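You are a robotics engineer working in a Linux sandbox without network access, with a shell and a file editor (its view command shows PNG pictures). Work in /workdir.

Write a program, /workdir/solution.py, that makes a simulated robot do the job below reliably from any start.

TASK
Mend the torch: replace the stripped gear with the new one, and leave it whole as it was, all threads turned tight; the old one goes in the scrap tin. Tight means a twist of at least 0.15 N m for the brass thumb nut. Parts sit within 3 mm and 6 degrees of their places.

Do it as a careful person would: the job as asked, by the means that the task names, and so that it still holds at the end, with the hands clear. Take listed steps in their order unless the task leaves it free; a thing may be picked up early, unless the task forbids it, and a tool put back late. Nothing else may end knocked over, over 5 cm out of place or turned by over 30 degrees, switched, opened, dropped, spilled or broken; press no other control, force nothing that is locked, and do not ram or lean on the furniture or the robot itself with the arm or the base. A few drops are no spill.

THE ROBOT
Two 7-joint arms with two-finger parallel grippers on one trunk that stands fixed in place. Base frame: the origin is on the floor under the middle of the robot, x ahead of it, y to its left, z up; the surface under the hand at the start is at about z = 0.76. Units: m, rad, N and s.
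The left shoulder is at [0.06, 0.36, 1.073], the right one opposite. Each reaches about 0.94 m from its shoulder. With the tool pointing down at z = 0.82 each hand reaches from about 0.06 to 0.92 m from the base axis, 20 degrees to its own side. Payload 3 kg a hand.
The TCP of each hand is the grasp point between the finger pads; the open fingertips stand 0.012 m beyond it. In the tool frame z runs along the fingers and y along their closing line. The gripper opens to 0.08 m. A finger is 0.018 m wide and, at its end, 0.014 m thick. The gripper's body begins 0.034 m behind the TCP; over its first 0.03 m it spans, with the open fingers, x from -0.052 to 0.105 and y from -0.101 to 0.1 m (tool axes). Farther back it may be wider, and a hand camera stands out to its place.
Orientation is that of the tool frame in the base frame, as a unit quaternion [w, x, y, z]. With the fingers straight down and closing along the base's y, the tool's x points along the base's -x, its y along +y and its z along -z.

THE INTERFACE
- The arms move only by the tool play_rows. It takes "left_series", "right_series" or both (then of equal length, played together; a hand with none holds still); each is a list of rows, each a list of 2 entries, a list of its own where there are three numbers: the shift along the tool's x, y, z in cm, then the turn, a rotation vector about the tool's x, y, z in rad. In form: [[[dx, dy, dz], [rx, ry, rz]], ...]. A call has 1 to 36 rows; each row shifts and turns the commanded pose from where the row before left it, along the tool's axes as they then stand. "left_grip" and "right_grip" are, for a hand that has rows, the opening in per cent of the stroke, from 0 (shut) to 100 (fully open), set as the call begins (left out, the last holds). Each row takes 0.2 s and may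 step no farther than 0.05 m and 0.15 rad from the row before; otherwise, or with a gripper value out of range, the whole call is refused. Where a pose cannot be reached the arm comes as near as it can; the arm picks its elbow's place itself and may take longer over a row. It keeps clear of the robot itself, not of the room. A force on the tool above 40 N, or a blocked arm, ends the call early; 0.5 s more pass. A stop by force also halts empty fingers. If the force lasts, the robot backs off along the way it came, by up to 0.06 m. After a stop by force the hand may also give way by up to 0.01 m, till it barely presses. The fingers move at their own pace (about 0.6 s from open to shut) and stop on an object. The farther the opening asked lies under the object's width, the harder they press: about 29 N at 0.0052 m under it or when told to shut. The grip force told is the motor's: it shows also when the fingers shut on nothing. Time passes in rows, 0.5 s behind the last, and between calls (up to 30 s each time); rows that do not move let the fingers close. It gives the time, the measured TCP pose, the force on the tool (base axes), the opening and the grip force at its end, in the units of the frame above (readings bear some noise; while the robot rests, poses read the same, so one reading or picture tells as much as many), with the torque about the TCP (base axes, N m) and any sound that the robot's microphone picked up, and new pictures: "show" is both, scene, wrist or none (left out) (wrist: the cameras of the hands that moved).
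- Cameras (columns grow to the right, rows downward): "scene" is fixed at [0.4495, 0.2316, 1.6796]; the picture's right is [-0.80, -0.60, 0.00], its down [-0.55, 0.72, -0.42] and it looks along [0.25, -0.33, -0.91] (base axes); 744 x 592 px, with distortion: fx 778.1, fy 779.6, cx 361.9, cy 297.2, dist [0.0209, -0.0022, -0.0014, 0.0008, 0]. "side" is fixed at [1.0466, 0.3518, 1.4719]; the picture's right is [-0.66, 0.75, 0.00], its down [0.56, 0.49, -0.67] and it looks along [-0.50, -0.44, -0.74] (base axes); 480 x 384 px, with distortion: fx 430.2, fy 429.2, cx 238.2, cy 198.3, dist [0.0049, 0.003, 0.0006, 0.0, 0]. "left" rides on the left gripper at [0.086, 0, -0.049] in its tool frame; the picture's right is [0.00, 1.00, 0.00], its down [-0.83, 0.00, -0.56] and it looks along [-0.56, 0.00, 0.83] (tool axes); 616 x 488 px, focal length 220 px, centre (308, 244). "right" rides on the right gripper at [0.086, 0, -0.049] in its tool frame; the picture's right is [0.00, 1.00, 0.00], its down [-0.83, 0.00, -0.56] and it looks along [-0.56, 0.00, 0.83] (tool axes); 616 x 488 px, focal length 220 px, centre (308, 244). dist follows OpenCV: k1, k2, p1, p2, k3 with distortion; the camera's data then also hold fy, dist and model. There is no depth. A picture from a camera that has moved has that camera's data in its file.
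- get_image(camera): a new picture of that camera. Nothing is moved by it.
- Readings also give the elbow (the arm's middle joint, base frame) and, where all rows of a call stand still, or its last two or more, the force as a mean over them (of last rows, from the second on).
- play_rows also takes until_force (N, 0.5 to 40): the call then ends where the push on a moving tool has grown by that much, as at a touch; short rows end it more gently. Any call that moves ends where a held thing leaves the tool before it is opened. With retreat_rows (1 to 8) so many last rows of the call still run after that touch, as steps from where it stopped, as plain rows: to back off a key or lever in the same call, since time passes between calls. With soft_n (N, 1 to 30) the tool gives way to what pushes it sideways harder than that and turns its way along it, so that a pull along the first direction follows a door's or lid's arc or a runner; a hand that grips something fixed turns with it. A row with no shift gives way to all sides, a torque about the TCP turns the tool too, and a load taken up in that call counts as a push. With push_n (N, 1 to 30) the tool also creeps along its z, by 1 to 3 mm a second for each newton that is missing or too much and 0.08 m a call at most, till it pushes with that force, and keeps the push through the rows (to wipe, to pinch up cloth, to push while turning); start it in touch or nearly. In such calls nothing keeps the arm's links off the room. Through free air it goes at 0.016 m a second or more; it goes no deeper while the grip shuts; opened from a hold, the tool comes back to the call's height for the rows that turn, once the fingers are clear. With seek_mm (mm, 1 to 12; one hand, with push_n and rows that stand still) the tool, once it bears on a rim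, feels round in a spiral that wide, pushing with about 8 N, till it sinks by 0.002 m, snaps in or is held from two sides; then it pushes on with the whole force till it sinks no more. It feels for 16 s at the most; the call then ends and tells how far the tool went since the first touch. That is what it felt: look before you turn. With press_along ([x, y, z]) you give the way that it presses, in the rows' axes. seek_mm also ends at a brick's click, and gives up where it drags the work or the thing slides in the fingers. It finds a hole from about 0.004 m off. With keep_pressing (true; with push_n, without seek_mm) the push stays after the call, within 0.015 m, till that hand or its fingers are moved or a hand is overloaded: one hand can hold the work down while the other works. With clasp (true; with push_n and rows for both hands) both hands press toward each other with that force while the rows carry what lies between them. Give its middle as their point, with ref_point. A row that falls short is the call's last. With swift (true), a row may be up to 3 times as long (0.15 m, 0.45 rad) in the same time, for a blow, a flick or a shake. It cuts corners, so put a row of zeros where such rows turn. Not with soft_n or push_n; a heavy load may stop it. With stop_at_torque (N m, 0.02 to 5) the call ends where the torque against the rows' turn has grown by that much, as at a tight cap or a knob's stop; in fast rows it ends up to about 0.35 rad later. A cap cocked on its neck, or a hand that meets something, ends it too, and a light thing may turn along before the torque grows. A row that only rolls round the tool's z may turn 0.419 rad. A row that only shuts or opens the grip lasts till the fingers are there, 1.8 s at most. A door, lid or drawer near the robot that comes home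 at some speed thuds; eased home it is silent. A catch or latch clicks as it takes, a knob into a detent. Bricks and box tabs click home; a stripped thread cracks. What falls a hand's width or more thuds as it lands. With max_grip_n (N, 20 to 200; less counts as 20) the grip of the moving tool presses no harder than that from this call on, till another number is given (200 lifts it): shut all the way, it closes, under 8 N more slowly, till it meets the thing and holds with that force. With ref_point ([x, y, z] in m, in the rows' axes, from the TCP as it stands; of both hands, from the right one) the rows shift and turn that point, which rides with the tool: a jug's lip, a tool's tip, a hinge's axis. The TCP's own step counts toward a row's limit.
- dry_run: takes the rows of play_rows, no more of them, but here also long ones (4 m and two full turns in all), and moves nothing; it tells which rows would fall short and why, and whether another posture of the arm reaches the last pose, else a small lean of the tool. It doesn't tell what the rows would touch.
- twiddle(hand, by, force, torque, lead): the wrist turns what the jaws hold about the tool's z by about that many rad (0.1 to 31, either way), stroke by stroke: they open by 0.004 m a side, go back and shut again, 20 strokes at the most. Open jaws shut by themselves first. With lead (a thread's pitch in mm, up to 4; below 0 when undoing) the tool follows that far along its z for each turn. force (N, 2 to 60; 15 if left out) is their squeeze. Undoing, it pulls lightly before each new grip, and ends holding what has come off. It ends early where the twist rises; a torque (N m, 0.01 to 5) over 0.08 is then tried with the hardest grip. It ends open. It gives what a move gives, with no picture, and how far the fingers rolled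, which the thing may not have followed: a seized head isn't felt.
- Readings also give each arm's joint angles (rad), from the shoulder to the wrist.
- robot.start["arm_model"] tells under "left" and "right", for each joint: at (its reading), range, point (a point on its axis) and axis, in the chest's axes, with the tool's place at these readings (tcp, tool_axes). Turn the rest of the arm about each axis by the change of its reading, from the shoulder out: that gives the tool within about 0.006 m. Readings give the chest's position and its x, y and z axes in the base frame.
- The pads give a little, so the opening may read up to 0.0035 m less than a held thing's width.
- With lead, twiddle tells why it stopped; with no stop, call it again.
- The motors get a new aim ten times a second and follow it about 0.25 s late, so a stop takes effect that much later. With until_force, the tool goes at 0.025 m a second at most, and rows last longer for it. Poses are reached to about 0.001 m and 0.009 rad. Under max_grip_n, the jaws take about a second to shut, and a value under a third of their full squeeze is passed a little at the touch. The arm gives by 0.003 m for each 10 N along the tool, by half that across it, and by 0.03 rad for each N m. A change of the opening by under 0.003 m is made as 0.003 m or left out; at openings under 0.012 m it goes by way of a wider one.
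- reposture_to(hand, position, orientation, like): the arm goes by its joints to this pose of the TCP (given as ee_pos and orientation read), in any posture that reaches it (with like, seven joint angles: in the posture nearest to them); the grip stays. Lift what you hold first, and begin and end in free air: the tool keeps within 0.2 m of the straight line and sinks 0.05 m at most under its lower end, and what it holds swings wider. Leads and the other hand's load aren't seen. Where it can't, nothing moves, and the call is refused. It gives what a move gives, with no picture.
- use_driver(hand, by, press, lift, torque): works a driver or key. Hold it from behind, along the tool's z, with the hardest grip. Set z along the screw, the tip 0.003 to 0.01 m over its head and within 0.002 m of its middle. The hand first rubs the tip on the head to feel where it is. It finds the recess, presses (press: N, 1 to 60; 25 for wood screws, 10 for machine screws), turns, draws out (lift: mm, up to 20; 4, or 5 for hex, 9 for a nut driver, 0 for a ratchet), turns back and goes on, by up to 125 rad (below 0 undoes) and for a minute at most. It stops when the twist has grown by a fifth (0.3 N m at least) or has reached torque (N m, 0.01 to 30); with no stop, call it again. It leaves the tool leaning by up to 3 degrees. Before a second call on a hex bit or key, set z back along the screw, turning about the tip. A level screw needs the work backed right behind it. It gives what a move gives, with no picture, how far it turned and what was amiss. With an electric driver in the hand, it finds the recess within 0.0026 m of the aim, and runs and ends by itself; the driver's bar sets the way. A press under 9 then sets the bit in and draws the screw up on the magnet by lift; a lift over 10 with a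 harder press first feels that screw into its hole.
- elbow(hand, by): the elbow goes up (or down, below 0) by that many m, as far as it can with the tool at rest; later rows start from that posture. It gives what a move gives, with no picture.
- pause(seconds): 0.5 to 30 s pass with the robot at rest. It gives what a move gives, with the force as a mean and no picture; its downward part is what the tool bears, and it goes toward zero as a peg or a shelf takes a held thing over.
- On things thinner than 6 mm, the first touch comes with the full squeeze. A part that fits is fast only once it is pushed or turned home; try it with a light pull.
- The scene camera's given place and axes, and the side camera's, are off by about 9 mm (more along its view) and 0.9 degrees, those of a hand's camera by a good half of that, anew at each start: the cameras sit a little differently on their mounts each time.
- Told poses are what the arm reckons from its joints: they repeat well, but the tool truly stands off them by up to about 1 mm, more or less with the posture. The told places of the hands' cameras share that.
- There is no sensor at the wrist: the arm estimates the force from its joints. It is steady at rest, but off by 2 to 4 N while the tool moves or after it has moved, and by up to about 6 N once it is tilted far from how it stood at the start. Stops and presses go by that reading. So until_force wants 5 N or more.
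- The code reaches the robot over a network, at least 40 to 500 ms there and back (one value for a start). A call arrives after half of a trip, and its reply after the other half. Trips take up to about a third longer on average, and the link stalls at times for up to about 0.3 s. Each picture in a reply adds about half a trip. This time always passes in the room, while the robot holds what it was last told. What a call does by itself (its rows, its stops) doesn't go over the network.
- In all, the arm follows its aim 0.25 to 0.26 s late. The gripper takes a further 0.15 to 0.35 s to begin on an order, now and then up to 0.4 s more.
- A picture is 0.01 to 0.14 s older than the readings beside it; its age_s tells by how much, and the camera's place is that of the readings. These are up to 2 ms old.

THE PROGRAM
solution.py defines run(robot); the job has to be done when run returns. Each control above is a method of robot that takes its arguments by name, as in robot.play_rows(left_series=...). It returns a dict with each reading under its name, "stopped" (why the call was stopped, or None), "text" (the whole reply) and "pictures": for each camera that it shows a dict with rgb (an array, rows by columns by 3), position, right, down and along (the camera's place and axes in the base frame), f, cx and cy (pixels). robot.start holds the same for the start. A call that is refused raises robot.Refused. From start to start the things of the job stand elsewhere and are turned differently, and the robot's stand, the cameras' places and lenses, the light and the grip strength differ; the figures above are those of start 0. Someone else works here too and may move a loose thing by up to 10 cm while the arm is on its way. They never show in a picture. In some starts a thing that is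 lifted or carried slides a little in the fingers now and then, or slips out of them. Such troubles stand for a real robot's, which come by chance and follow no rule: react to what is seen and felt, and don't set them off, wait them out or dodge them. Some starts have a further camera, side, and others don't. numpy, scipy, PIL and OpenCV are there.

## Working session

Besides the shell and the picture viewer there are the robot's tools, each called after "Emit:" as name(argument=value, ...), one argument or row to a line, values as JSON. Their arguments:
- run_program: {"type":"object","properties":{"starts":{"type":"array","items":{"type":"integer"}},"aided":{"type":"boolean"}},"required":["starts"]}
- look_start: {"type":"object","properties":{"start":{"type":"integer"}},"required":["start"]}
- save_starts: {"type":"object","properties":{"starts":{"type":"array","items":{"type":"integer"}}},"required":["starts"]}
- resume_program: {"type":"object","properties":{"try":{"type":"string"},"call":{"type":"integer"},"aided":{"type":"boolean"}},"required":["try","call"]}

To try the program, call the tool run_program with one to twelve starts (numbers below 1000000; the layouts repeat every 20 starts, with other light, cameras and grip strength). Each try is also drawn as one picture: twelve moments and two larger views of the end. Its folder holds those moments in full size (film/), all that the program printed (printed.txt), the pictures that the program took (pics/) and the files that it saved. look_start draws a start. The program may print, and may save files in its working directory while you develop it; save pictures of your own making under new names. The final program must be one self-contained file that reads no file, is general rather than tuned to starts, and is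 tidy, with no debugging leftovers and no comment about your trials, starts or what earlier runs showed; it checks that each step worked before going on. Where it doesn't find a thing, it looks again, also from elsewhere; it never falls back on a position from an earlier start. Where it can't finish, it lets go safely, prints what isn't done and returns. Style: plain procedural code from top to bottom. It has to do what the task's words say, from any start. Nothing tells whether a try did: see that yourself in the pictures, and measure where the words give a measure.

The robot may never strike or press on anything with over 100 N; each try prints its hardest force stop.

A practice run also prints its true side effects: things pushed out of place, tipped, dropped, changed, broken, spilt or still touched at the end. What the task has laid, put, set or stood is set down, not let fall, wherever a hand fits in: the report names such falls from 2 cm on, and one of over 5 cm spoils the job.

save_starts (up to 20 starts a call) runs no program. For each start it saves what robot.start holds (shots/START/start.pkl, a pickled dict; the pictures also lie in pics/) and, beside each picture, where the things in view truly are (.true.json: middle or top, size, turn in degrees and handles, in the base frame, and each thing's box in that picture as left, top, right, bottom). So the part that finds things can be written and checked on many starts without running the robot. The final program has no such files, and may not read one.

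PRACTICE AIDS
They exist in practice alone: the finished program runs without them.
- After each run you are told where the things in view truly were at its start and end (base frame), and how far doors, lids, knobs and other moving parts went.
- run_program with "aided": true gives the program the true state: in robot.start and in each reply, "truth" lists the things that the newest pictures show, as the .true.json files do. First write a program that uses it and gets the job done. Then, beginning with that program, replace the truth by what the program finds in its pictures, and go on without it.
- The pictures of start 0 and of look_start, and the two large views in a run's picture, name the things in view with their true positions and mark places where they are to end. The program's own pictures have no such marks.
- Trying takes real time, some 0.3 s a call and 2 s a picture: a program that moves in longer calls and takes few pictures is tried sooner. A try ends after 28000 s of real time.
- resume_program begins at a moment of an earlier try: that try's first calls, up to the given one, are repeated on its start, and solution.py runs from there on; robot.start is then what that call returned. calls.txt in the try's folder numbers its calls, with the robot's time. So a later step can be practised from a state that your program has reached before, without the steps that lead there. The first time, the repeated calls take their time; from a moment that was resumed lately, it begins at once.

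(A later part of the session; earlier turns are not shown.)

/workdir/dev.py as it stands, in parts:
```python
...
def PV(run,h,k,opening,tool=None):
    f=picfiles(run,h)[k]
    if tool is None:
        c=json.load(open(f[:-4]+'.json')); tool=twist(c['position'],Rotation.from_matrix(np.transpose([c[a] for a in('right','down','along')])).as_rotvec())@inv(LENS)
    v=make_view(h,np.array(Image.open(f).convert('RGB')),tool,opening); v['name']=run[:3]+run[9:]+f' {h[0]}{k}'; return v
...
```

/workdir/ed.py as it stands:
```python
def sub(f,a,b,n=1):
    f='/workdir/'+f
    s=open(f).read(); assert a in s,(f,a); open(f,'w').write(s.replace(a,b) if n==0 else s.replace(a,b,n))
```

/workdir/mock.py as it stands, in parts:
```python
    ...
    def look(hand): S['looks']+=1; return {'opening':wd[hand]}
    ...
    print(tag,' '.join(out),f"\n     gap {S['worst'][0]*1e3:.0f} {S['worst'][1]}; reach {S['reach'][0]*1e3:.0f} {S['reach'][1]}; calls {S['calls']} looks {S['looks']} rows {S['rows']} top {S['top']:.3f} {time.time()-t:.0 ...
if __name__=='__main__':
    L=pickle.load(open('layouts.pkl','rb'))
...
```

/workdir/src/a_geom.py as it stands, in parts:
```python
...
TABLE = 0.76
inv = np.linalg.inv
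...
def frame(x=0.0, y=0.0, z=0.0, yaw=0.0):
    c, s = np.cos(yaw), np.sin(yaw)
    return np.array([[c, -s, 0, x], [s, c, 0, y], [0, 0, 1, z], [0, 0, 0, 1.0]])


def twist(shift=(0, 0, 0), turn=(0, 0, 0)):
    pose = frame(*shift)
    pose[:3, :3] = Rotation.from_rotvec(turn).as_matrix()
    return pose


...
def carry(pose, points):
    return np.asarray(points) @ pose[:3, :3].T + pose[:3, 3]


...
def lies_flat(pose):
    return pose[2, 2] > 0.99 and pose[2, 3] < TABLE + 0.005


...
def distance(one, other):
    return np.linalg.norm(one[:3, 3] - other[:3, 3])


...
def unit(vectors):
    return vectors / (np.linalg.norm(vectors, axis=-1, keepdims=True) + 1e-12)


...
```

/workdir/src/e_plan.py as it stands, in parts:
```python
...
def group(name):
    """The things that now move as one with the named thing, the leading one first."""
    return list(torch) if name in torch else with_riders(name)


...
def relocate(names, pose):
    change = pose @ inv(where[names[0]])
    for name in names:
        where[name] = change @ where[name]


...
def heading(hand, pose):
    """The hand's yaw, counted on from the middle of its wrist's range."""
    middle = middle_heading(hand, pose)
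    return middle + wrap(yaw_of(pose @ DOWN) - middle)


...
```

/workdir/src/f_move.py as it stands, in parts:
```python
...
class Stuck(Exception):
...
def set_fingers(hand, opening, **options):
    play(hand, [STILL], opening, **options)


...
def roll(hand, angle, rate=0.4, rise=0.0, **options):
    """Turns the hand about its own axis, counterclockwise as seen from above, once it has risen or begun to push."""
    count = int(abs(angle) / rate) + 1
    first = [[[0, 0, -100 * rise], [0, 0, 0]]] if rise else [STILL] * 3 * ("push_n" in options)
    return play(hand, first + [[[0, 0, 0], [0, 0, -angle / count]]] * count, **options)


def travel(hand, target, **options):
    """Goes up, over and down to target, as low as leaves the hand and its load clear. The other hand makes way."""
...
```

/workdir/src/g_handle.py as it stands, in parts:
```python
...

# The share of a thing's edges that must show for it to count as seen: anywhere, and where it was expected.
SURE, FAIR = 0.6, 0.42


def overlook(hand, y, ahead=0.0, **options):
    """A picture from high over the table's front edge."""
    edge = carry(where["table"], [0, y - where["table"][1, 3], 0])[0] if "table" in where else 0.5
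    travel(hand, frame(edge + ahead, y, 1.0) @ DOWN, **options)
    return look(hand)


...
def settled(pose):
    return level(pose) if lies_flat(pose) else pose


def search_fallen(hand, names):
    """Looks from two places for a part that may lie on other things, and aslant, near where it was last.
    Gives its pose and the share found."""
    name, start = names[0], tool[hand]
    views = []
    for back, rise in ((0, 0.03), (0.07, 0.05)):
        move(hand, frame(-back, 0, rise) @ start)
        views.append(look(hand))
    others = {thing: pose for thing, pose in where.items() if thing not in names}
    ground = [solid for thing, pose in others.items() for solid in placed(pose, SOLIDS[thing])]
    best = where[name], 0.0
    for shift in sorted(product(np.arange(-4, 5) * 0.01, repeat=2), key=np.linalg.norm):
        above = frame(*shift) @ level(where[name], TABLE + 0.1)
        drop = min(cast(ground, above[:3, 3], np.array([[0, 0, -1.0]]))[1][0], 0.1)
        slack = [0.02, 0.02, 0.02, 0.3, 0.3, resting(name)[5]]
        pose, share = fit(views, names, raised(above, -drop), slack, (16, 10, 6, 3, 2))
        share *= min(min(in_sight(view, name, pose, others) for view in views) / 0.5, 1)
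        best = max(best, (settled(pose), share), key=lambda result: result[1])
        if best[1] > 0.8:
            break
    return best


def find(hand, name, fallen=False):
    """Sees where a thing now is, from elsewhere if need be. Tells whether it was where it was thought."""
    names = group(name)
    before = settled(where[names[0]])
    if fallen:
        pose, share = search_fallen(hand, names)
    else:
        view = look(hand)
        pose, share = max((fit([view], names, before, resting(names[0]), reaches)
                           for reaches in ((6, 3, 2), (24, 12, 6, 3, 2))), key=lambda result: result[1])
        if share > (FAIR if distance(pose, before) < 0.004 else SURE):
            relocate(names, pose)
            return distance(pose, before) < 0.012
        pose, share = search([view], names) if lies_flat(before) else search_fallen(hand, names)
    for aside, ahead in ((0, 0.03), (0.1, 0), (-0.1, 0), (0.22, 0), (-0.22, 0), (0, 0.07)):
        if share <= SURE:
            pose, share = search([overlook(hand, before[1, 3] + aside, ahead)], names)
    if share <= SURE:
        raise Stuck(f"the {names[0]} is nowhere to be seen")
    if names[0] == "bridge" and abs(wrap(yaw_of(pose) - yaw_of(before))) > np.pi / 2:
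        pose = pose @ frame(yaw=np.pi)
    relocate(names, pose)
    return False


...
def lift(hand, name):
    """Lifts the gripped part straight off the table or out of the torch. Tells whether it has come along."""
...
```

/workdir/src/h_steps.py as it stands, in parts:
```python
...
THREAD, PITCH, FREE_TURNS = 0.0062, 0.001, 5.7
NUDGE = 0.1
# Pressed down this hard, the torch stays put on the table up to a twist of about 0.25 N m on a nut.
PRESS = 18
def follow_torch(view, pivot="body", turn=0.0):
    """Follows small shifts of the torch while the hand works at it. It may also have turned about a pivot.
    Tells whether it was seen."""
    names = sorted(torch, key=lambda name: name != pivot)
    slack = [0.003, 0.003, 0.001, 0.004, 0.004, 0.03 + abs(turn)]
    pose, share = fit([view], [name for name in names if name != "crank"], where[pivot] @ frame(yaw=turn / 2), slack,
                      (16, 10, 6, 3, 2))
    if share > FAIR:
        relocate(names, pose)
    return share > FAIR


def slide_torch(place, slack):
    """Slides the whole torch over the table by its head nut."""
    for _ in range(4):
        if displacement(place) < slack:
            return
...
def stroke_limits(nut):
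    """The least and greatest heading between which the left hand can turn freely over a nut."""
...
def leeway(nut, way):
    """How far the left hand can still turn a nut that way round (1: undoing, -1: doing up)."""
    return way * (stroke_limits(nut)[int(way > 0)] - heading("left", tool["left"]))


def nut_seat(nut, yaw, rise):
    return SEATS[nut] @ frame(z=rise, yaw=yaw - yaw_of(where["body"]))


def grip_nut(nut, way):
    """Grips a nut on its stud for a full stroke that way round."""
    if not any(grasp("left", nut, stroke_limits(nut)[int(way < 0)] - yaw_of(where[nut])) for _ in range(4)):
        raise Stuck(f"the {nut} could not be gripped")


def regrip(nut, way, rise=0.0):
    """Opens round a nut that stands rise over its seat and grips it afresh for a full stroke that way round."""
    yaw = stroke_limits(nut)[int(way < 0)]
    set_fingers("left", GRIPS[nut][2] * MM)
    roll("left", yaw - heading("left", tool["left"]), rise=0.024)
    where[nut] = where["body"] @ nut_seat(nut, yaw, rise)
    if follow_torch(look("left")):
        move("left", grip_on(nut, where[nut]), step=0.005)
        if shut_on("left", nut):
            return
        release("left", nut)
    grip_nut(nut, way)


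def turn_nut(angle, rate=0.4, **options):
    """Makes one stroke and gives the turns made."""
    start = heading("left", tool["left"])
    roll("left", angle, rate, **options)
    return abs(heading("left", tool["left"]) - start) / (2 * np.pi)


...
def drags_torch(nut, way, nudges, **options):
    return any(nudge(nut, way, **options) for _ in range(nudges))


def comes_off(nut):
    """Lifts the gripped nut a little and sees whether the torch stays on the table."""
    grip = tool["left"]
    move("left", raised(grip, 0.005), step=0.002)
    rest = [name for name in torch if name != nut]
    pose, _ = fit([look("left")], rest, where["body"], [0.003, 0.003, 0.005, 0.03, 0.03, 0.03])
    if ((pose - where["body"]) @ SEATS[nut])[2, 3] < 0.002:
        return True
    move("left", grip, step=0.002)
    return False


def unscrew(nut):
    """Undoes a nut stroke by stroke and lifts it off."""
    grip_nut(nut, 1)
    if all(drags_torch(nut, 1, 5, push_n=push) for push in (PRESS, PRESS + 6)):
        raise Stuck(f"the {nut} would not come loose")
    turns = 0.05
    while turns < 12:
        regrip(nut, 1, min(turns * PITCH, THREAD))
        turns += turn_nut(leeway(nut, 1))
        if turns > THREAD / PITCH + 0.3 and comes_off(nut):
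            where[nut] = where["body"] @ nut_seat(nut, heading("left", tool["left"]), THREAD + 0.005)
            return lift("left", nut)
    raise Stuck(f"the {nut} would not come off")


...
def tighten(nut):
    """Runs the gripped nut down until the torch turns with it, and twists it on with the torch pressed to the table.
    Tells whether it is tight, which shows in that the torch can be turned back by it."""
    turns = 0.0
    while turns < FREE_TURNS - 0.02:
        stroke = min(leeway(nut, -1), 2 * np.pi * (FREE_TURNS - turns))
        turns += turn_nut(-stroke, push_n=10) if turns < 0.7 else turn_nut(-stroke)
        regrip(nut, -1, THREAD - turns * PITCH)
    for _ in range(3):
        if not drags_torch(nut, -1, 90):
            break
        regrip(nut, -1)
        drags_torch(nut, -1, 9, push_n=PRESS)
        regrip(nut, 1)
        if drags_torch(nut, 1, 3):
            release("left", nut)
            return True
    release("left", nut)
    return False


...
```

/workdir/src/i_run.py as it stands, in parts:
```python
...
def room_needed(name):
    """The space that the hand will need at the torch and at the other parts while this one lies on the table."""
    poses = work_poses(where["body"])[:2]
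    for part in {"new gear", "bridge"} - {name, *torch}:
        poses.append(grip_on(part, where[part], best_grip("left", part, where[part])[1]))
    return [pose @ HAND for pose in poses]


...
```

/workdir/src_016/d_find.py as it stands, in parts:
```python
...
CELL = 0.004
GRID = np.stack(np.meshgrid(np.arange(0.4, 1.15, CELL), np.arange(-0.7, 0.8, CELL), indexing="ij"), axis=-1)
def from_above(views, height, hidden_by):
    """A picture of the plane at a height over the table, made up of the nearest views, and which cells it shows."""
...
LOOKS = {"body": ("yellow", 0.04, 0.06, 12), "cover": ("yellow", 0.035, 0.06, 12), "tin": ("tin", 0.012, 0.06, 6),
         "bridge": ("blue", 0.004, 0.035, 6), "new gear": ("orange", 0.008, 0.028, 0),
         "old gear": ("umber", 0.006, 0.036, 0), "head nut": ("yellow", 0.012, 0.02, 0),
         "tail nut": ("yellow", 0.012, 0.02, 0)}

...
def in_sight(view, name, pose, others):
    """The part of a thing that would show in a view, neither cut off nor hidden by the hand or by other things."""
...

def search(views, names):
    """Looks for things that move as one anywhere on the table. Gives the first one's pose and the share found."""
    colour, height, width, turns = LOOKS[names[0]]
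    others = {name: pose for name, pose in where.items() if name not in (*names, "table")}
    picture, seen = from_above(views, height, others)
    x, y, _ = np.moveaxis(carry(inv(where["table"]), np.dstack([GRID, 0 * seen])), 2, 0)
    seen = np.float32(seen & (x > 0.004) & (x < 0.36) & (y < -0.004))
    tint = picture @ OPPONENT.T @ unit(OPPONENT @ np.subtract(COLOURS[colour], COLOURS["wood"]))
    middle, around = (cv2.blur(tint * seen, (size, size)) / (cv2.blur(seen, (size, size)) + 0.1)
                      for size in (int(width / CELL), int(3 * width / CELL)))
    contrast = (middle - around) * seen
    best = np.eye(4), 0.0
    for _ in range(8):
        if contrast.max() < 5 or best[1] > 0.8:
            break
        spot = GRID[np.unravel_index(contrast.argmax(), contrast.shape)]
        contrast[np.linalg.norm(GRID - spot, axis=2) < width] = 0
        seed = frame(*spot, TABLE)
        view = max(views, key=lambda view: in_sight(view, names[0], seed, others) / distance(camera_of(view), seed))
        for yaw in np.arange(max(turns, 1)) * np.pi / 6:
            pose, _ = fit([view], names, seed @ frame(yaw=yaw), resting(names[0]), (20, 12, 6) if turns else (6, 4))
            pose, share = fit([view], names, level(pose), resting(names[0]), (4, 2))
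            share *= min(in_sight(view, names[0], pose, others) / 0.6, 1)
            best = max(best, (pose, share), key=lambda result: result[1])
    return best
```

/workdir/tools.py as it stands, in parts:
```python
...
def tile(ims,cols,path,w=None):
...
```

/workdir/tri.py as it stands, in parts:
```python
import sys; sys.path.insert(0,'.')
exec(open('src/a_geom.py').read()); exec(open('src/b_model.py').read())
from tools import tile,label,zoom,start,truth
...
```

```bash
cd /workdir && export OMP_NUM_THREADS=1 && grep "STOP: stopped in row 7" runs/018_start32/log.txt | cut -c200-900; grep -h -o "sound[^']*" runs/01[68]_*/log.txt | sort | uniq -c; cp -r src src_018; cat > e1.py <<'E'
from ed import sub
H='src/h_steps.py'; G='src/g_handle.py'; D='src/d_find.py'; I='src/i_run.py'
sub(H,"NUDGE = 0.1\n","NUDGE, FACET = 0.1, np.pi / 6\n")
sub(H,'''    """Opens round a nut that stands rise over its seat and grips it afresh for a full stroke that way round."""
    yaw = stroke_limits(nut)[int(way < 0)]
    set_fingers("left", GRIPS[nut][2] * MM)
    roll("left", yaw - heading("left", tool["left"]), rise=0.024)
''','''    """Opens round a nut that stands rise over its seat and grips it afresh for a full stroke that way round.
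    A seated nut can't turn into line with the fingers, so they go back by whole facets of its rim."""
    now, (yaw, end) = heading("left", tool["left"]), stroke_limits(nut)[::way]
    if not rise:
        yaw += way * min(way * (now - yaw) % FACET, abs(end - yaw) - 2 * NUDGE)
    set_fingers("left", GRIPS[nut][2] * MM)
    roll("left", yaw - now, rise=0.024)
''')
sub(H,'''    pose, _ = fit([look("left")], rest, where["body"], [0.003, 0.003, 0.005, 0.03, 0.03, 0.03])
    if ((pose - where["body"]) @ SEATS[nut])[2, 3] < 0.002:
''','''    pose, share = fit([look("left")], rest, where["body"], [0.003, 0.003, 0.005, 0.03, 0.03, 0.03])
    if share > FAIR and ((pose - where["body"]) @ SEATS[nut])[2, 3] < 0.002:
''')
sub(H,'''def unscrew(nut):
    """Undoes a nut stroke by stroke and lifts it off."""
    grip_nut(nut, 1)
    if all(drags_torch(nut, 1, 5, push_n=push) for push in (PRESS, PRESS + 6)):
        raise Stuck(f"the {nut} would not come loose")
    turns = 0.05
    while turns < 12:
        regrip(nut, 1, min(turns * PITCH, THREAD))
        turns += turn_nut(leeway(nut, 1))
        if turns > THREAD / PITCH + 0.3 and comes_off(nut):
            where[nut] = where["body"] @ nut_seat(nut, heading("left", tool["left"]), THREAD + 0.005)
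            return lift("left", nut)
''','''def loosen(nut):
    """Turns the gripped nut back with the torch pressed to the table, until it turns without the torch."""
    for push in (PRESS, PRESS, PRESS + 4, PRESS + 8):
        drags_torch(nut, 1, 4, push_n=push)
        regrip(nut, 1)
        if not drags_torch(nut, 1, 3):
            return
        regrip(nut, 1)
    raise Stuck(f"the {nut} would not come loose")


def unscrew(nut):
    """Undoes a nut stroke by stroke and lifts it off."""
    grip_nut(nut, 1)
    loosen(nut)
    turns = 0.07
    while turns < 12:
        turns += turn_nut(leeway(nut, 1))
        if turns > THREAD / PITCH + 0.3 and comes_off(nut):
            where[nut] = where["body"] @ nut_seat(nut, heading("left", tool["left"]), THREAD + 0.005)
            return lift("left", nut)
        regrip(nut, 1, min(turns * PITCH, THREAD))
''')
sub(H,'''        regrip(nut, -1)
        drags_torch(nut, -1, 9, push_n=PRESS)
''','''        for nudges in (4, 3):
            regrip(nut, -1)
            drags_torch(nut, -1, nudges, push_n=PRESS)
''')
sub(I,'''    return [pose @ HAND for pose in poses]
''','''    drift = [where["body"] @ box(None, -160, 108, -54, 54, 0, 50)[2][None]] if name == "old gear" else []
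    return [pose @ HAND for pose in poses] + drift
''')
sub(I,'''    """The space that the hand will need at the torch and at the other parts while this one lies on the table."""''',
'''    """The space that the hand will need at the torch and at the other parts while this one lies on the table.
    The old gear also keeps off the torch, which drifts while its nuts are done up."""''')
sub(D,'''    for _ in range(8):
        if contrast.max() < 5 or best[1] > 0.8:
            break
        spot = GRID[np.unravel_index(contrast.argmax(), contrast.shape)]
        contrast[np.linalg.norm(GRID - spot, axis=2) < width] = 0
''','''    for _ in range(8 if turns else 120):
        if contrast.max() < 2 or best[1] > 0.85:
            break
        spot = GRID[np.unravel_index(contrast.argmax(), contrast.shape)]
        contrast[np.linalg.norm(GRID - spot, axis=2) < (width if turns else 0.009)] = 0
''')
E
python3 e1.py; python3 - <<'E'
from dev import *
c=pickle.load(open('runs/018_start21/ck18.pkl','rb')); where.update(c['where']); torch[:]=c['torch']; mount.update(c['mount'])
for k in range(-6,0):
    v=PV('018_start21','right',k,0.024); t=time.time()
    p,s=search([v],['old gear'])
    print(k,np.round(p[:2,3]*1e3),round(s,2),round(time.time()-t,1))
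E
```

```text
adings are from after the stop); the commanded pose is now the measured one 
-6 [917.  12.] 0.65 5.2
-5 [918.  21.] 0.61 4.8
-4 [717.  91.] 1.0 1.9
-3 [1016.  413.] 0.79 3.7
-2 [717.  91.] 1.0 0.8
-1 [735.  74.] 0.63 3.7
```

```bash
cd /workdir && export OMP_NUM_THREADS=1 && cat > t14.py <<'E'
from dev import *
c=pickle.load(open('runs/018_start21/ck18.pkl','rb')); where.update(c['where']); torch[:]=c['torch']; mount.update(c['mount'])
ims=[]
for k in (-6,-5,-3):
    v=PV('018_start21','right',k,0.024); views=[v]; names=['old gear']
    colour, height, width, turns = LOOKS[names[0]]
    others = {name: pose for name, pose in where.items() if name not in (*names, "table")}
    picture, seen = from_above(views, height, others)
    x, y, _ = np.moveaxis(carry(inv(where["table"]), np.dstack([GRID, 0 * seen])), 2, 0)
    seen = np.float32(seen & (x > 0.004) & (x < 0.36) & (y < -0.004))
    tint = picture @ OPPONENT.T @ unit(OPPONENT @ np.subtract(COLOURS[colour], COLOURS["wood"]))
    middle, around = (cv2.blur(tint * seen, (size, size)) / (cv2.blur(seen, (size, size)) + 0.1) for size in (int(width / CELL), int(3 * width / CELL)))
    contrast = (middle - around) * seen
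    s=np.s_[60:160,120:300]
    ims+=[cv2.resize(np.uint8(np.clip(a,0,255)),None,fx=3,fy=3,interpolation=cv2.INTER_NEAREST) for a in ((picture*seen[...,None])[s],np.dstack([128+4*contrast[s]]*3))]
tile(ims,2,'v/a.png')
E
python3 t14.py
```

```text
(no output)
```

View /workdir/v/a.png

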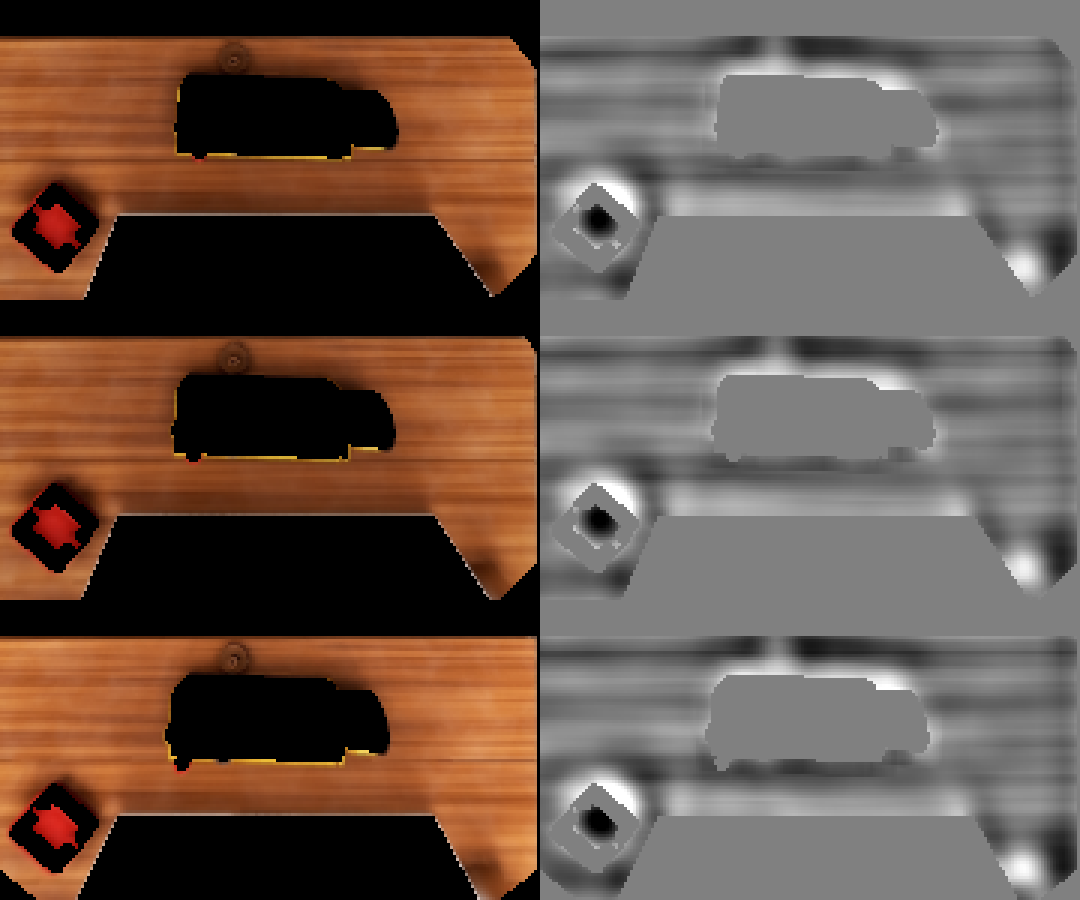

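```bash
cd /workdir && export OMP_NUM_THREADS=1 && cat t10.py; grep -A1 "> search \[view\] " runs/01[4-8]_*/log.txt | grep -v "^--" | sed 's/runs\///; s/\/log.txt[-:] */ /' | paste - - | awk '{$1=$1};1' | sed 's/ 01[0-9]_start[0-9]* < search//' | cut -c1-120 | grep -v "018_start21"
```

```text
from dev import *
for run in sorted(glob.glob('runs/'+sys.argv[1])):
    run=run[5:]
    if not os.path.exists(f'runs/{run}/ck1.pkl'): continue
    c=pickle.load(open(f'runs/{run}/ck1.pkl','rb')); where.clear(); where.update({n:frame(z=-10)@SEATS[n] for n in torch}); where.update({n:c['where'][n] for n in('table','leaflet')}); mount.update(c['mount'])
    s=int(run.split('start')[1]); T=json.load(open(glob.glob(f'shots/{s%20}/pics/*scene.true.json')[0]))['things']
    vs=[PV(run,'right',k,w) for k,w in enumerate((.075,.05,.03))]+[PV(run,'left',1+k,w) for k,w in enumerate((.075,.05,.03))]
    o=[]
    for n,tn in (('body','torch body'),('tin','scrap tin'),('new gear','new gear')):
        t=time.time(); p,q=search(vs,group(n)); where.setdefault(n,p); relocate(group(n),p); tr=[x for x in T if x['name']==tn]
        o.append('%s %.2f %s %.0fs'%(n,q,((carry(p,[-.027*(n=='body'),0,0])[:2]-tr[0]['centre'][:2])*1e3).round() if tr else '?',time.time()-t))
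    print(run,*o,flush=True)
014_start1 > search [view] [body, new gear, bridge] [(1085.0 -370.1 760.0 y32.5), 0.5217] 13s
014_start1 > search [view] [body, new gear, bridge] [(925.6 -21.0 760.0 y-121.6), 0.3559] 14s
014_start1 > search [view] [body, new gear, bridge] [(934.9 51.2 760.0 y-90.1), 0.4500] 15s
014_start1 > search [view] [body, new gear, bridge] [(935.3 206.5 760.0 y162.3), 0.3800] 15s
014_start1 > search [view] [body, new gear, bridge] [(926.6 -19.2 760.0 y-119.4), 0.3559] 15s
014_start13 > search [view] [body, new gear, bridge, cover, crank] [(669.1 117.4 758.4 y-123.2), 0.3434] 21s
014_start13 > search [view] [body, new gear, bridge, cover, crank] [(666.6 113.3 760.8 y-123.5), 0.9775] 9s
014_start14 > search [view] [old gear] [(1109.6 -47.0 760.0 y0.0), 0.3684] 1s
014_start14 > search [view] [old gear] [(1116.3 -48.4 760.0 y0.0), 0.4583] 1s
014_start14 > search [view] [old gear] [(758.0 166.2 760.0 y-0.0), 0.4118] 0s
014_start14 > search [view] [old gear] [(1122.0 -230.7 760.0 y0.0), 0.6190] 1s
014_start2 > search [view] [new gear] [(716.5 87.1 760.0 y0.0), 0.9074] 0s
014_start2 > search [view] [body, new gear, bridge, cover, crank] [(737.0 412.3 760.3 y-90.7), 0.6548] 21s
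014_start2 > search [view] [body, new gear, bridge, cover, crank] [(670.4 476.0 761.0 y90.1), 0.3320] 23s
014_start2 > search [view] [body, new gear, bridge, cover, crank] [(664.4 149.3 760.5 y-124.1), 0.9331] 7s
014_start3 > search [view] [body, new gear, bridge, cover, crank] [(666.2 149.4 759.2 y-113.2), 0.4162] 21s
014_start3 > search [view] [body, new gear, bridge, cover, crank] [(658.9 130.6 760.6 y-112.9), 0.9681] 12s
014_start3 > search [view] [old gear] [(694.6 249.0 760.0 y-0.0), 0.2143] 0s
014_start3 > search [view] [old gear] [(841.6 463.5 760.0 y-0.0), 0.4333] 0s
014_start3 > search [view] [old gear] [(650.8 -149.4 760.0 y0.0), 0.5312] 0s
014_start3 > search [view] [old gear] [(670.4 183.5 760.0 y-0.0), 0.4615] 0s
014_start3 > search [view] [old gear] [(840.6 466.1 760.0 y-0.0), 0.3448] 1s
014_start4 > search [view] [head nut] [(692.9 346.9 760.0 y0.0), 1.0000] 0s
014_start6 > search [view] [new gear] [(639.0 -71.0 760.0 y0.0), 0.9355] 0s
014_start7 > search [view] [body, new gear, bridge, cover, crank] [(662.6 272.8 760.0 y-111.7), 0.8232] 8s
014_start7 > search [view] [tin] [(635.5 108.4 761.7 y85.5), 0.6702] 1s
014_start7 > search [view] [tin] [(635.5 108.4 761.6 y85.5), 0.6735] 2s
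014_start8 > search [view] [body, new gear, bridge, cover, crank] [(727.4 296.3 759.3 y88.8), 0.5035] 23s
014_start8 > search [view] [body, new gear, bridge, cover, crank] [(728.0 269.6 760.4 y-91.0), 0.9770] 7s
014_start9 > search [view] [tin] [(792.6 -48.5 761.4 y76.0), 0.5875] 2s
014_start9 > search [view] [tin] [(802.6 -51.0 760.3 y75.5), 0.8163] 0s
014_start9 > search [view] [old gear] [(805.0 27.2 760.0 y0.0), 0.2162] 0s
014_start9 > search [view] [old gear] [(1065.6 -291.4 760.0 y-0.0), 0.6316] 0s
016_start26 > search [view] [tin] [(661.1 -155.9 760.2 y59.3), 0.5600] 3s
016_start26 > search [view] [tin] [(657.2 -153.6 759.4 y59.0), 0.8889] 1s
016_start26 > search [view] [tin] [(661.4 -156.0 760.6 y58.9), 0.5510] 3s
016_start26 > search [view] [tin] [(656.6 -153.1 759.6 y59.4), 0.8281] 0s
016_start26 > search [view] [tin] [(661.2 -156.0 760.4 y59.2), 0.5670] 4s
016_start26 > search [view] [tin] [(656.3 -153.1 759.5 y58.4), 0.8594] 0s
016_start26 > search [view] [tin] [(661.6 -156.2 760.2 y59.1), 0.5567] 3s
016_start26 > search [view] [tin] [(656.3 -153.1 759.7 y58.5), 0.8438] 1s
016_start32 > search [view] [head nut] [(714.2 272.6 760.0 y0.0), 0.9767] 0s
016_start32 > search [view] [new gear] [(691.3 -25.4 760.0 y-0.0), 0.8426] 0s
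016_start37 > search [view] [new gear] [(722.5 -56.7 760.0 y-0.0), 0.8796] 1s
018_start32 > search [view] [body, old gear, bridge, cover, crank] [(651.7 168.9 759.5 y160.0), 0.8717] 2s
018_start32 > search [view] [body, old gear, bridge, cover, crank] [(745.2 195.5 759.5 y51.3), 0.8613] 8s
018_start32 > search [view] [body, old gear, bridge, cover, crank] [(719.8 313.2 760.0 y-90.0), 0.3106] 26s
018_start32 > search [view] [body, old gear, bridge, cover, crank] [(738.4 99.7 760.3 y-57.6), 0.8818] 7s
018_start32 > search [view] [body, old gear, bridge, cover, crank] [(650.0 133.2 760.2 y-165.1), 0.8123] 2s
018_start32 > search [view] [body, old gear, bridge, cover, crank] [(710.7 207.9 759.7 y86.9), 0.8753] 5s
018_start32 > search [view] [body, old gear, bridge, cover, crank] [(762.8 126.6 759.8 y-21.0), 0.7462] 17s
018_start32 > search [view] [body, old gear, bridge, cover, crank] [(668.7 102.1 760.0 y-129.9), 0.7493] 18s
018_start32 > search [view] [body, old gear, bridge, cover, crank] [(670.7 206.7 758.6 y-58.1), 0.3641] 20s
018_start32 > search [view] [body, old gear, bridge, cover, crank] [(700.5 159.9 761.3 y-58.1), 0.4377] 16s
018_start32 > search [view] [body, old gear, bridge, cover, crank] [(698.7 164.0 760.7 y-58.0), 0.4910] 15s
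018_start32 > search [view] [body, old gear, bridge, cover, crank] [(675.8 199.5 761.5 y121.8), 0.9129] 8s
018_start36 > search [view] [old gear] [(678.5 -158.8 760.0 y0.0), 0.2759] 0s
018_start36 > search [view] [old gear] [(685.2 -164.4 760.0 y-0.0), 1.0000] 0s
018_start43 > search [view] [new gear] [(629.7 -14.3 760.0 y-0.0), 1.0000] 0s
018_start49 > search [view] [new gear] [(690.5 25.0 760.0 y-0.0), 0.8684] 0s
018_start49 > search [view] [cover, crank] [(749.3 335.9 759.5 y-1.7), 0.8716] 3s
```

```bash
cd /workdir && export OMP_NUM_THREADS=1 && cat > e1.py <<'E'
from ed import sub
H='src/h_steps.py'; G='src/g_handle.py'; D='src/d_find.py'; I='src/i_run.py'
s=open(D).read()
a=s.index('def search(views, names):')
s=s[:a]+'''def patch_contrast(tint, seen, width):
    """For each cell, how much a patch of that width stands out from what lies around it."""
    middle, around = (cv2.blur(tint * seen, (size, size)) / (cv2.blur(np.float32(seen), (size, size)) + 0.1)
                      for size in (int(width / CELL), int(3 * width / CELL)))
    return middle - around


def rim_contrast(tint, seen, width):
    """For each cell, how clearly a disc of that width stands out on all sides, which a shadow doesn't."""
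    tint, total = np.where(seen, tint, np.nan), 0
    for turn in TURNS:
        way = np.array([np.cos(turn), np.sin(turn)])
        inner, outer = (np.roll(tint, np.int32(np.round(way * (width / 2 / CELL + off))), (0, 1)) for off in (-0.7, 1.2))
        total += np.nan_to_num(np.tanh((inner - outer) / 15))
    return total


def search(views, names):
    """Looks on the table for things that move as one, round their last place if they have been seen before.
    Gives the first one's pose and the share found."""
    colour, height, width, turns = LOOKS[names[0]]
    others = {name: pose for name, pose in where.items() if name not in (*names, "table")}
    picture, seen = from_above(views, height, others)
    x, y, _ = np.moveaxis(carry(inv(where["table"]), np.dstack([GRID, 0 * seen])), 2, 0)
    seen &= (x > 0.004) & (x < 0.36) & (y < -0.004)
    tint = picture @ OPPONENT.T @ unit(OPPONENT @ np.subtract(COLOURS[colour], COLOURS["wood"]))
    contrast = (patch_contrast if turns else rim_contrast)(tint, seen, width) * seen
    last = where.get(names[0], NOWHERE)
    if last[2, 3] > 0:
        contrast *= np.linalg.norm(GRID - last[:2, 3], axis=2) < 0.2
    best = np.eye(4), 0.0
    for _ in range(8):
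        if contrast.max() < 5 or best[1] > 0.8:
            break
        spot = GRID[np.unravel_index(contrast.argmax(), contrast.shape)]
        contrast[np.linalg.norm(GRID - spot, axis=2) < (width if turns else width / 3)] = 0
'''+s[s.index('        seed = frame(*spot, TABLE)'):]
s=s.replace('''"new gear": ("orange", 0.008, 0.028, 0),
         "old gear": ("umber", 0.006, 0.036, 0), "head nut": ("yellow", 0.012, 0.02, 0),
         "tail nut": ("yellow", 0.012, 0.02, 0)}''','''"new gear": ("orange", 0.007, 0.034, 0),
         "old gear": ("umber", 0.006, 0.04, 0), "head nut": ("yellow", 0.014, 0.024, 0),
         "tail nut": ("yellow", 0.014, 0.024, 0)}''')
open(D,'w').write(s)
sub('src/a_geom.py','''def twist(shift''','''NOWHERE = frame(z=-10)


def twist(shift''')
import glob
for f in glob.glob('src/[b-i]*.py'):
    t=open(f).read(); open(f,'w').write(t.replace('frame(z=-10)','NOWHERE'))
E
python3 e1.py; cat > t16.py <<'E'
from dev import *
# rank and score of the true place in the rim map
def rank(vs,name,tr):
    colour, height, width, turns = LOOKS[name]
    others = {n: p for n, p in where.items() if n not in (name, "table")}
    picture, seen = from_above(vs, height, others)
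    x, y, _ = np.moveaxis(carry(inv(where["table"]), np.dstack([GRID, 0 * seen])), 2, 0)
    seen &= (x > 0.004) & (x < 0.36) & (y < -0.004)
    tint = picture @ OPPONENT.T @ unit(OPPONENT @ np.subtract(COLOURS[colour], COLOURS["wood"]))
    c=rim_contrast(tint,seen,width)*seen; d=np.linalg.norm(GRID-tr,axis=2)
    return '%.0f/%.0f'%(c[d<.009].max(),c[d>.02].max())
if __name__=='__main__':
  c=pickle.load(open('runs/018_start21/ck18.pkl','rb')); where.update(c['where']); torch[:]=c['torch']; mount.update(c['mount'])
  for k in range(-6,0):
    v=PV('018_start21','right',k,0.024); t=time.time()
    p,s=search([v],['old gear'])
    print(k,np.round(p[:2,3]*1e3),round(s,2),round(time.time()-t,1),rank([v],'old gear',(.716,.09)))
  torch[:]=[n for n in SEATS if n!='new gear']
  for run in sorted(glob.glob('runs/01[68]_*')):
    run=run[5:]
    if not os.path.exists(f'runs/{run}/ck1.pkl'): continue
    c=pickle.load(open(f'runs/{run}/ck1.pkl','rb')); where.clear(); where.update(c['where']); mount.update(c['mount']); g=where.pop('new gear')
    vs=[PV(run,'right',k,w) for k,w in enumerate((.075,.05,.03))]+[PV(run,'left',1+k,w) for k,w in enumerate((.075,.05,.03))]
    p,s=search(vs,['new gear']); print(run[9:],np.round((p-g)[:2,3]*1e3),round(s,2),rank(vs,'new gear',g[:2,3]),end=' | ')
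E
python3 t16.py
```

```text
-6 [717.  90.] 0.93 0.1 8/15
-5 [717.  90.] 1.0 0.1 9/15
-4 [731. 104.] 0.47 0.4 6/12
-3 [889.  58.] 0.47 0.4 5/14
-2 [717.  91.] 1.0 0.1 12/11
-1 [735.  59.] 0.58 0.4 7/13
21 [0. 0.] 1.0 23/14 | 25 [ 0. -0.] 1.0 24/15 | 26 [0. 0.] 0.92 24/15 | 30 [-0.  0.] 1.0 24/18 | 31 [-1.  0.] 0.82 24/13 | 32 [1. 0.] 0.98 24/12 | 35 [ 1. -0.] 0.94 24/17 | 36 [0. 1.] 0.9 24/14 | 37 [ 1. -0.] 1.0 23/13 | 38 [0. 0.] 0.95 23/15 | 39 [1. 0.] 0.91 24/14 | 40 [-0. -0.] 1.0 24/15 | 21 [0. 0.] 1.0 23/14 | 31 [-0. -0.] 0.85 24/13 | 32 [1. 1.] 0.98 24/12 | 35 [ 1. -0.] 0.94 24/17 | 36 [0. 1.] 0.92 24/14 | 42 [1. 0.] 1.0 23/15 | 43 [-1.  0.] 0.92 24/15 | 44 [1. 0.] 0.95 23/13 | 47 [ 0. -0.] 0.93 24/15 | 48 [-1.  0.] 1.0 24/14 | 49 [0. 0.] 1.0 24/13 | 54 [-1.  0.] 1.0 23/16 | 
```

```bash
cd /workdir && export OMP_NUM_THREADS=1 && cat > e1.py <<'E'
from ed import sub
D='src/d_find.py'
sub(D,'''    for _ in range(8):
        if contrast.max() < 5 or best[1] > 0.8:
''','''    for _ in range(8 if turns else 100):
        if contrast.max() < 2 or best[1] > 0.85:
''')
sub(D,"(width if turns else width / 3)","(width if turns else 0.007)")
sub(D,"axis=2) < 0.2\n","axis=2) < 0.16\n")
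E
python3 e1.py; python3 t16.py | head -6; grep -n -B12 -A8 "> search \[view\] \[old gear\]" runs/018_start36/log.txt | cut -c1-170 | head -50
```

```text
-6 [717.  90.] 0.93 0.2 8/15
-5 [717.  90.] 1.0 0.2 9/15
-4 [717.  91.] 1.0 0.9 6/12
-3 [717.  90.] 1.0 2.6 5/14
-2 [717.  91.] 1.0 0.2 12/11
-1 [735.  74.] 0.63 5.5 7/13
1116-  fit@631 crank q=0.45 (752.7 99.1 772.3 y-84.0) d=[  -1.5    0.7   -0.5   -0.2   -1.4 -272.4] 
1117-  fit@631 crank q=0.41 (752.7 99.1 772.2 y-73.2) d=[  -1.3    0.9   -0.6   -0.7   -1.2 -233.3] 
1118-  fit@631 crank q=0.33 (752.8 99.2 772.3 y-39.8) d=[ -1.2   1.3  -0.5  -1.5  -1.2 200.4] 
1119-< swing_crank None 29s
1120-ck18 swing_crank  call 631 t=1425 real=2121
1121-> scrap_old_gear
1122-  > grasp right old gear 2.3562 0
1123-    #632 [1431] l n=22   (450.8 449.3 1032.1 y0.1) F=[0.0, 0.3, 0.1] Tz=0.07 w=0.0323 g=0.0  
1124-    #633 [1436] r n=22 0.024  (678.5 -111.4 831.2 y44.4) F=[-1.6, 1.1, 0.2] Tz=-0.07 w=0.0236 g=0.0  
1125-    > find right old gear
1126-      fit@634 old gear q=0.00 (678.0 -111.4 760.0 y-90.3) d=[0. 0. 0. 0. 0. 0.] err [-5.  52.6  0. ]  tilt 0
1127-      fit@634 old gear q=0.07 (669.5 -125.6 760.0 y-90.3) d=[14.3 -8.5 -0.   0.   0.  -0. ] err [-13.5  38.4  -0. ]  tilt 0
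1128:      > search [view] [old gear]
1129-      < search [(678.5 -158.8 760.0 y0.0), 0.2759] 0s
1130-      #635 [1442] r n=13   (663.8 -111.1 999.8 y0.3) F=[-0.9, -0.1, 0.1] Tz=0.0 w=0.0236 g=0.1  
1131:      > search [view] [old gear]
1132-      < search [(685.2 -164.4 760.0 y-0.0), 1.0000] 0s
1133-    < find False 5s
1134-  < grasp False 12s
1135-  > grasp right old gear 0.7854 0
1136-    #637 [1448] r n=13 0.024  (684.5 -164.1 831.7 y44.8) F=[-0.5, 0.1, 0.6] Tz=0.11 w=0.0236 g=0.0  
1137-    > find right old gear
1138-      fit@638 old gear q=0.85 (684.3 -162.7 760.0 y-0.0) d=[-0.9  1.7 -0.  -0.1  0.  -0. ] err [ 1.3  1.3 -0. ]  tilt 0
1139-      fit@638 old gear q=0.85 (684.3 -162.8 760.0 y0.0) d=[-0.9  1.6 -0.  -0.1  0.   0. ] err [ 1.3  1.2 -0. ]  tilt 0
```

```bash
cd /workdir && export OMP_NUM_THREADS=1 && cat > e1.py <<'E'
from ed import sub
H='src/h_steps.py'; G='src/g_handle.py'; D='src/d_find.py'; I='src/i_run.py'
sub(G,'''# The share of a thing's edges that must show for it to count as seen: anywhere, and where it was expected.
SURE, FAIR = 0.6, 0.42
''','''# The share of a thing's edges that must show for it to count as seen: beyond doubt, anywhere, where it was expected.
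PLAIN, SURE, FAIR = 0.8, 0.6, 0.42
''')
sub(G,'''        share *= min(min(in_sight(view, name, pose, others) for view in views) / 0.5, 1)
        best = max(best, (settled(pose), share), key=lambda result: result[1])
        if best[1] > 0.8:
''','''        share *= min(min(in_sight(view, name, pose, others) for view in views) / 0.5, 1)
        share *= (0.8 + 0.2 * pose[2, 2]) * (pose[2, 3] > TABLE - 0.005)
        best = max(best, (settled(pose), share), key=lambda result: result[1])
        if best[1] > PLAIN:
''')
sub(G,'''    names = group(name)
    before = settled(where[names[0]])
''','''    names, start = group(name), tool[hand]
    before = settled(where[names[0]])
''')
sub(G,'''        if share <= SURE:
            pose, share = search([overlook(hand, before[1, 3] + aside, ahead)], names)
''','''        if share <= (PLAIN if lies_flat(pose) else SURE):
            sighting = search([overlook(hand, before[1, 3] + aside, ahead)], names)
            pose, share = max((pose, share), sighting, key=lambda result: result[1])
''')
sub(G,'''    relocate(names, pose)
    return False


def shut_on''','''    relocate(names, pose)
    if fallen or distance(pose, before) > 0.006:
        return False
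    travel(hand, start)
    return True


def shut_on''')
E
python3 e1.py; cat mockall.sh; cat mock.py | head -70
```

```text
export OMP_NUM_THREADS=1; (python3 mock.py 0 1 2 3 4 5 6 7 8 9 > /tmp/m1 2>&1 & python3 mock.py 10 11 12 13 14 15 16 17 18 19 > /tmp/m2 2>&1; wait); cat /tmp/m1 /tmp/m2 | sed 's/l://g; s/0\.\([0-9][0-9][0-9]\)/\1/g; s/ nut//g; s/ gear//g; s/grasp:left://g'
"""kinematic mock: perfect vision, checks reach / clearance along every row"""
import sys,glob,pickle,time
src=''.join(open(f).read() for f in sorted(glob.glob('/workdir/src/*.py')))
def trial(W,verbose=False,tag=''):
    G={}; exec(compile(src,'solution','exec'),G); np=G['np']; globals().update({k:G[k] for k in('frame','twist','inv','gap','yaw_of')})
    where,tool,held=G['where'],G['tool'],G['held']; out=[]; wd={'left':.03,'right':.03}; S={'worst':(1,''),'reach':(1,''),'calls':0,'rows':0,'looks':0,'top':0}; stack=[]
    def survey(): where.update(W)
    def play(hand,rows,opening=None,**o):
        S['calls']+=1; S['rows']+=len(rows)
        if opening is not None: wd[hand]=opening
        for sh,tu in rows:
            assert np.linalg.norm(sh)<=5 and (np.linalg.norm(tu)<=.15 or (np.linalg.norm(sh)+abs(tu[0])+abs(tu[1])==0 and abs(tu[2])<=.419)),(sh,tu)
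            G['set_tool'](hand,tool[hand]@twist(np.array(sh)/100,tu))
            r=G['spare_reach'](hand,tool[hand]); S['reach']=min(S['reach'],(r,'/'.join(stack)))
            if held[hand]: S['top']=max(S['top'],min(where[n][2,3] for n in held[hand])-.76)
            for n in where:
                if n in held[hand] or n=='table': continue
                g=gap(tool[hand]@(G['HAND'] if 'travel' in stack or n=='leaflet' else G['HAND'][6:]),G['bulk']([n]))
                if held[hand] and 'travel' in stack: g=min(g,gap(G['bulk'](held[hand]),G['bulk']([n])))
                if n not in G['torch'] or 'travel' in stack or g<.002: S['worst']=min(S['worst'],(g,n+' '+'/'.join(stack)))
        if 'stop_at_torque' in o and abs(rows[0][1][2])<.1: return 'torque'
    def look(hand): S['looks']+=1; return {'opening':wd[hand]}
    def shut_on(hand,name): wd[hand]=G['GRIPS'][name][3]*1e-3; S['calls']+=1; return True
    G.update(survey=survey,play=play,look=look,shut_on=shut_on,width=lambda h:wd[h],note=lambda r:None,fit=lambda v,n,g,*a:(where['body']@G['SEATS'][n[0]] if n[0] in G['torch'] and n[0]!='crank' else where[n[0]],1.),print=lambda *a:out.append(' '.join(map(str,a))))
    G['drags_torch']=lambda nut,way,most,**o: way<0 or not o
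    pp=lambda T:f"({T[0,3]:.3f},{T[1,3]:.3f},{np.degrees(yaw_of(T)):.0f})"
    def wrapf(n):
        f=G[n]
        def g(*a,**k):
            stack.append(n+''.join(':'+x for x in a if isinstance(x,str))); t=time.time()
            try: r=f(*a,**k)
            finally: stack.pop()
            if n=='free_spot' and 'later_spots' not in stack: out.append(f"{a[0][0]}:{a[1]}{pp(r[1]) if r[1] is not None else None}{r[0]*1e3:.0f}"+(f"/{time.time()-t:.0f}s" if time.time()-t>2 else ''))
            if n=='best_torch_place': out.append('shift'+str(((r-where['body'])[:2,3]*1e3).round())+'%.0fdeg '%np.degrees(yaw_of(inv(where['body'])@r))+'%.0f'%(1e3*min(G['room']('left',p,G['obstacles'](G['torch']+['new gear'])) for p in G['work_poses'](r)[:8])))
            if n=='stroke_limits' and a[0] not in S: S[a[0]]=1; out.append('%.1f'%(r[1]-r[0]))
            if n=='put_in_tin': out.append('TIN %s %.0f'%(a[0][0],1e3*G['tin_goal'](*a)[0]))
            if n=='grasp' and (a[0]=='right' or len(a)>3 and a[3]): out.append(f'[{a[0]} {a[1]} {a[3]}]')
            return r
        G[n]=g
    for n in('travel','free_spot','best_torch_place','stroke_limits','grasp','set_down','insert','unscrew','tighten','lift','slide_torch','swing_crank','bring_near','scrap_old_gear','later_spots','put_in_tin'): wrapf(n)
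    tool.update(G['RESTS'])
    class R: start=None; Refused=KeyboardInterrupt
    t=time.time(); G['run'](R)
    print(tag,' '.join(out),f"\n     gap {S['worst'][0]*1e3:.0f} {S['worst'][1]}; reach {S['reach'][0]*1e3:.0f} {S['reach'][1]}; calls {S['calls']} looks {S['looks']} rows {S['rows']} top {S['top']:.3f} {time.time()-t:.0f}s",flush=True)
if __name__=='__main__':
    L=pickle.load(open('layouts.pkl','rb'))
    for s in sys.argv[1:] or L: trial(L[int(s)],tag=str(s))
```

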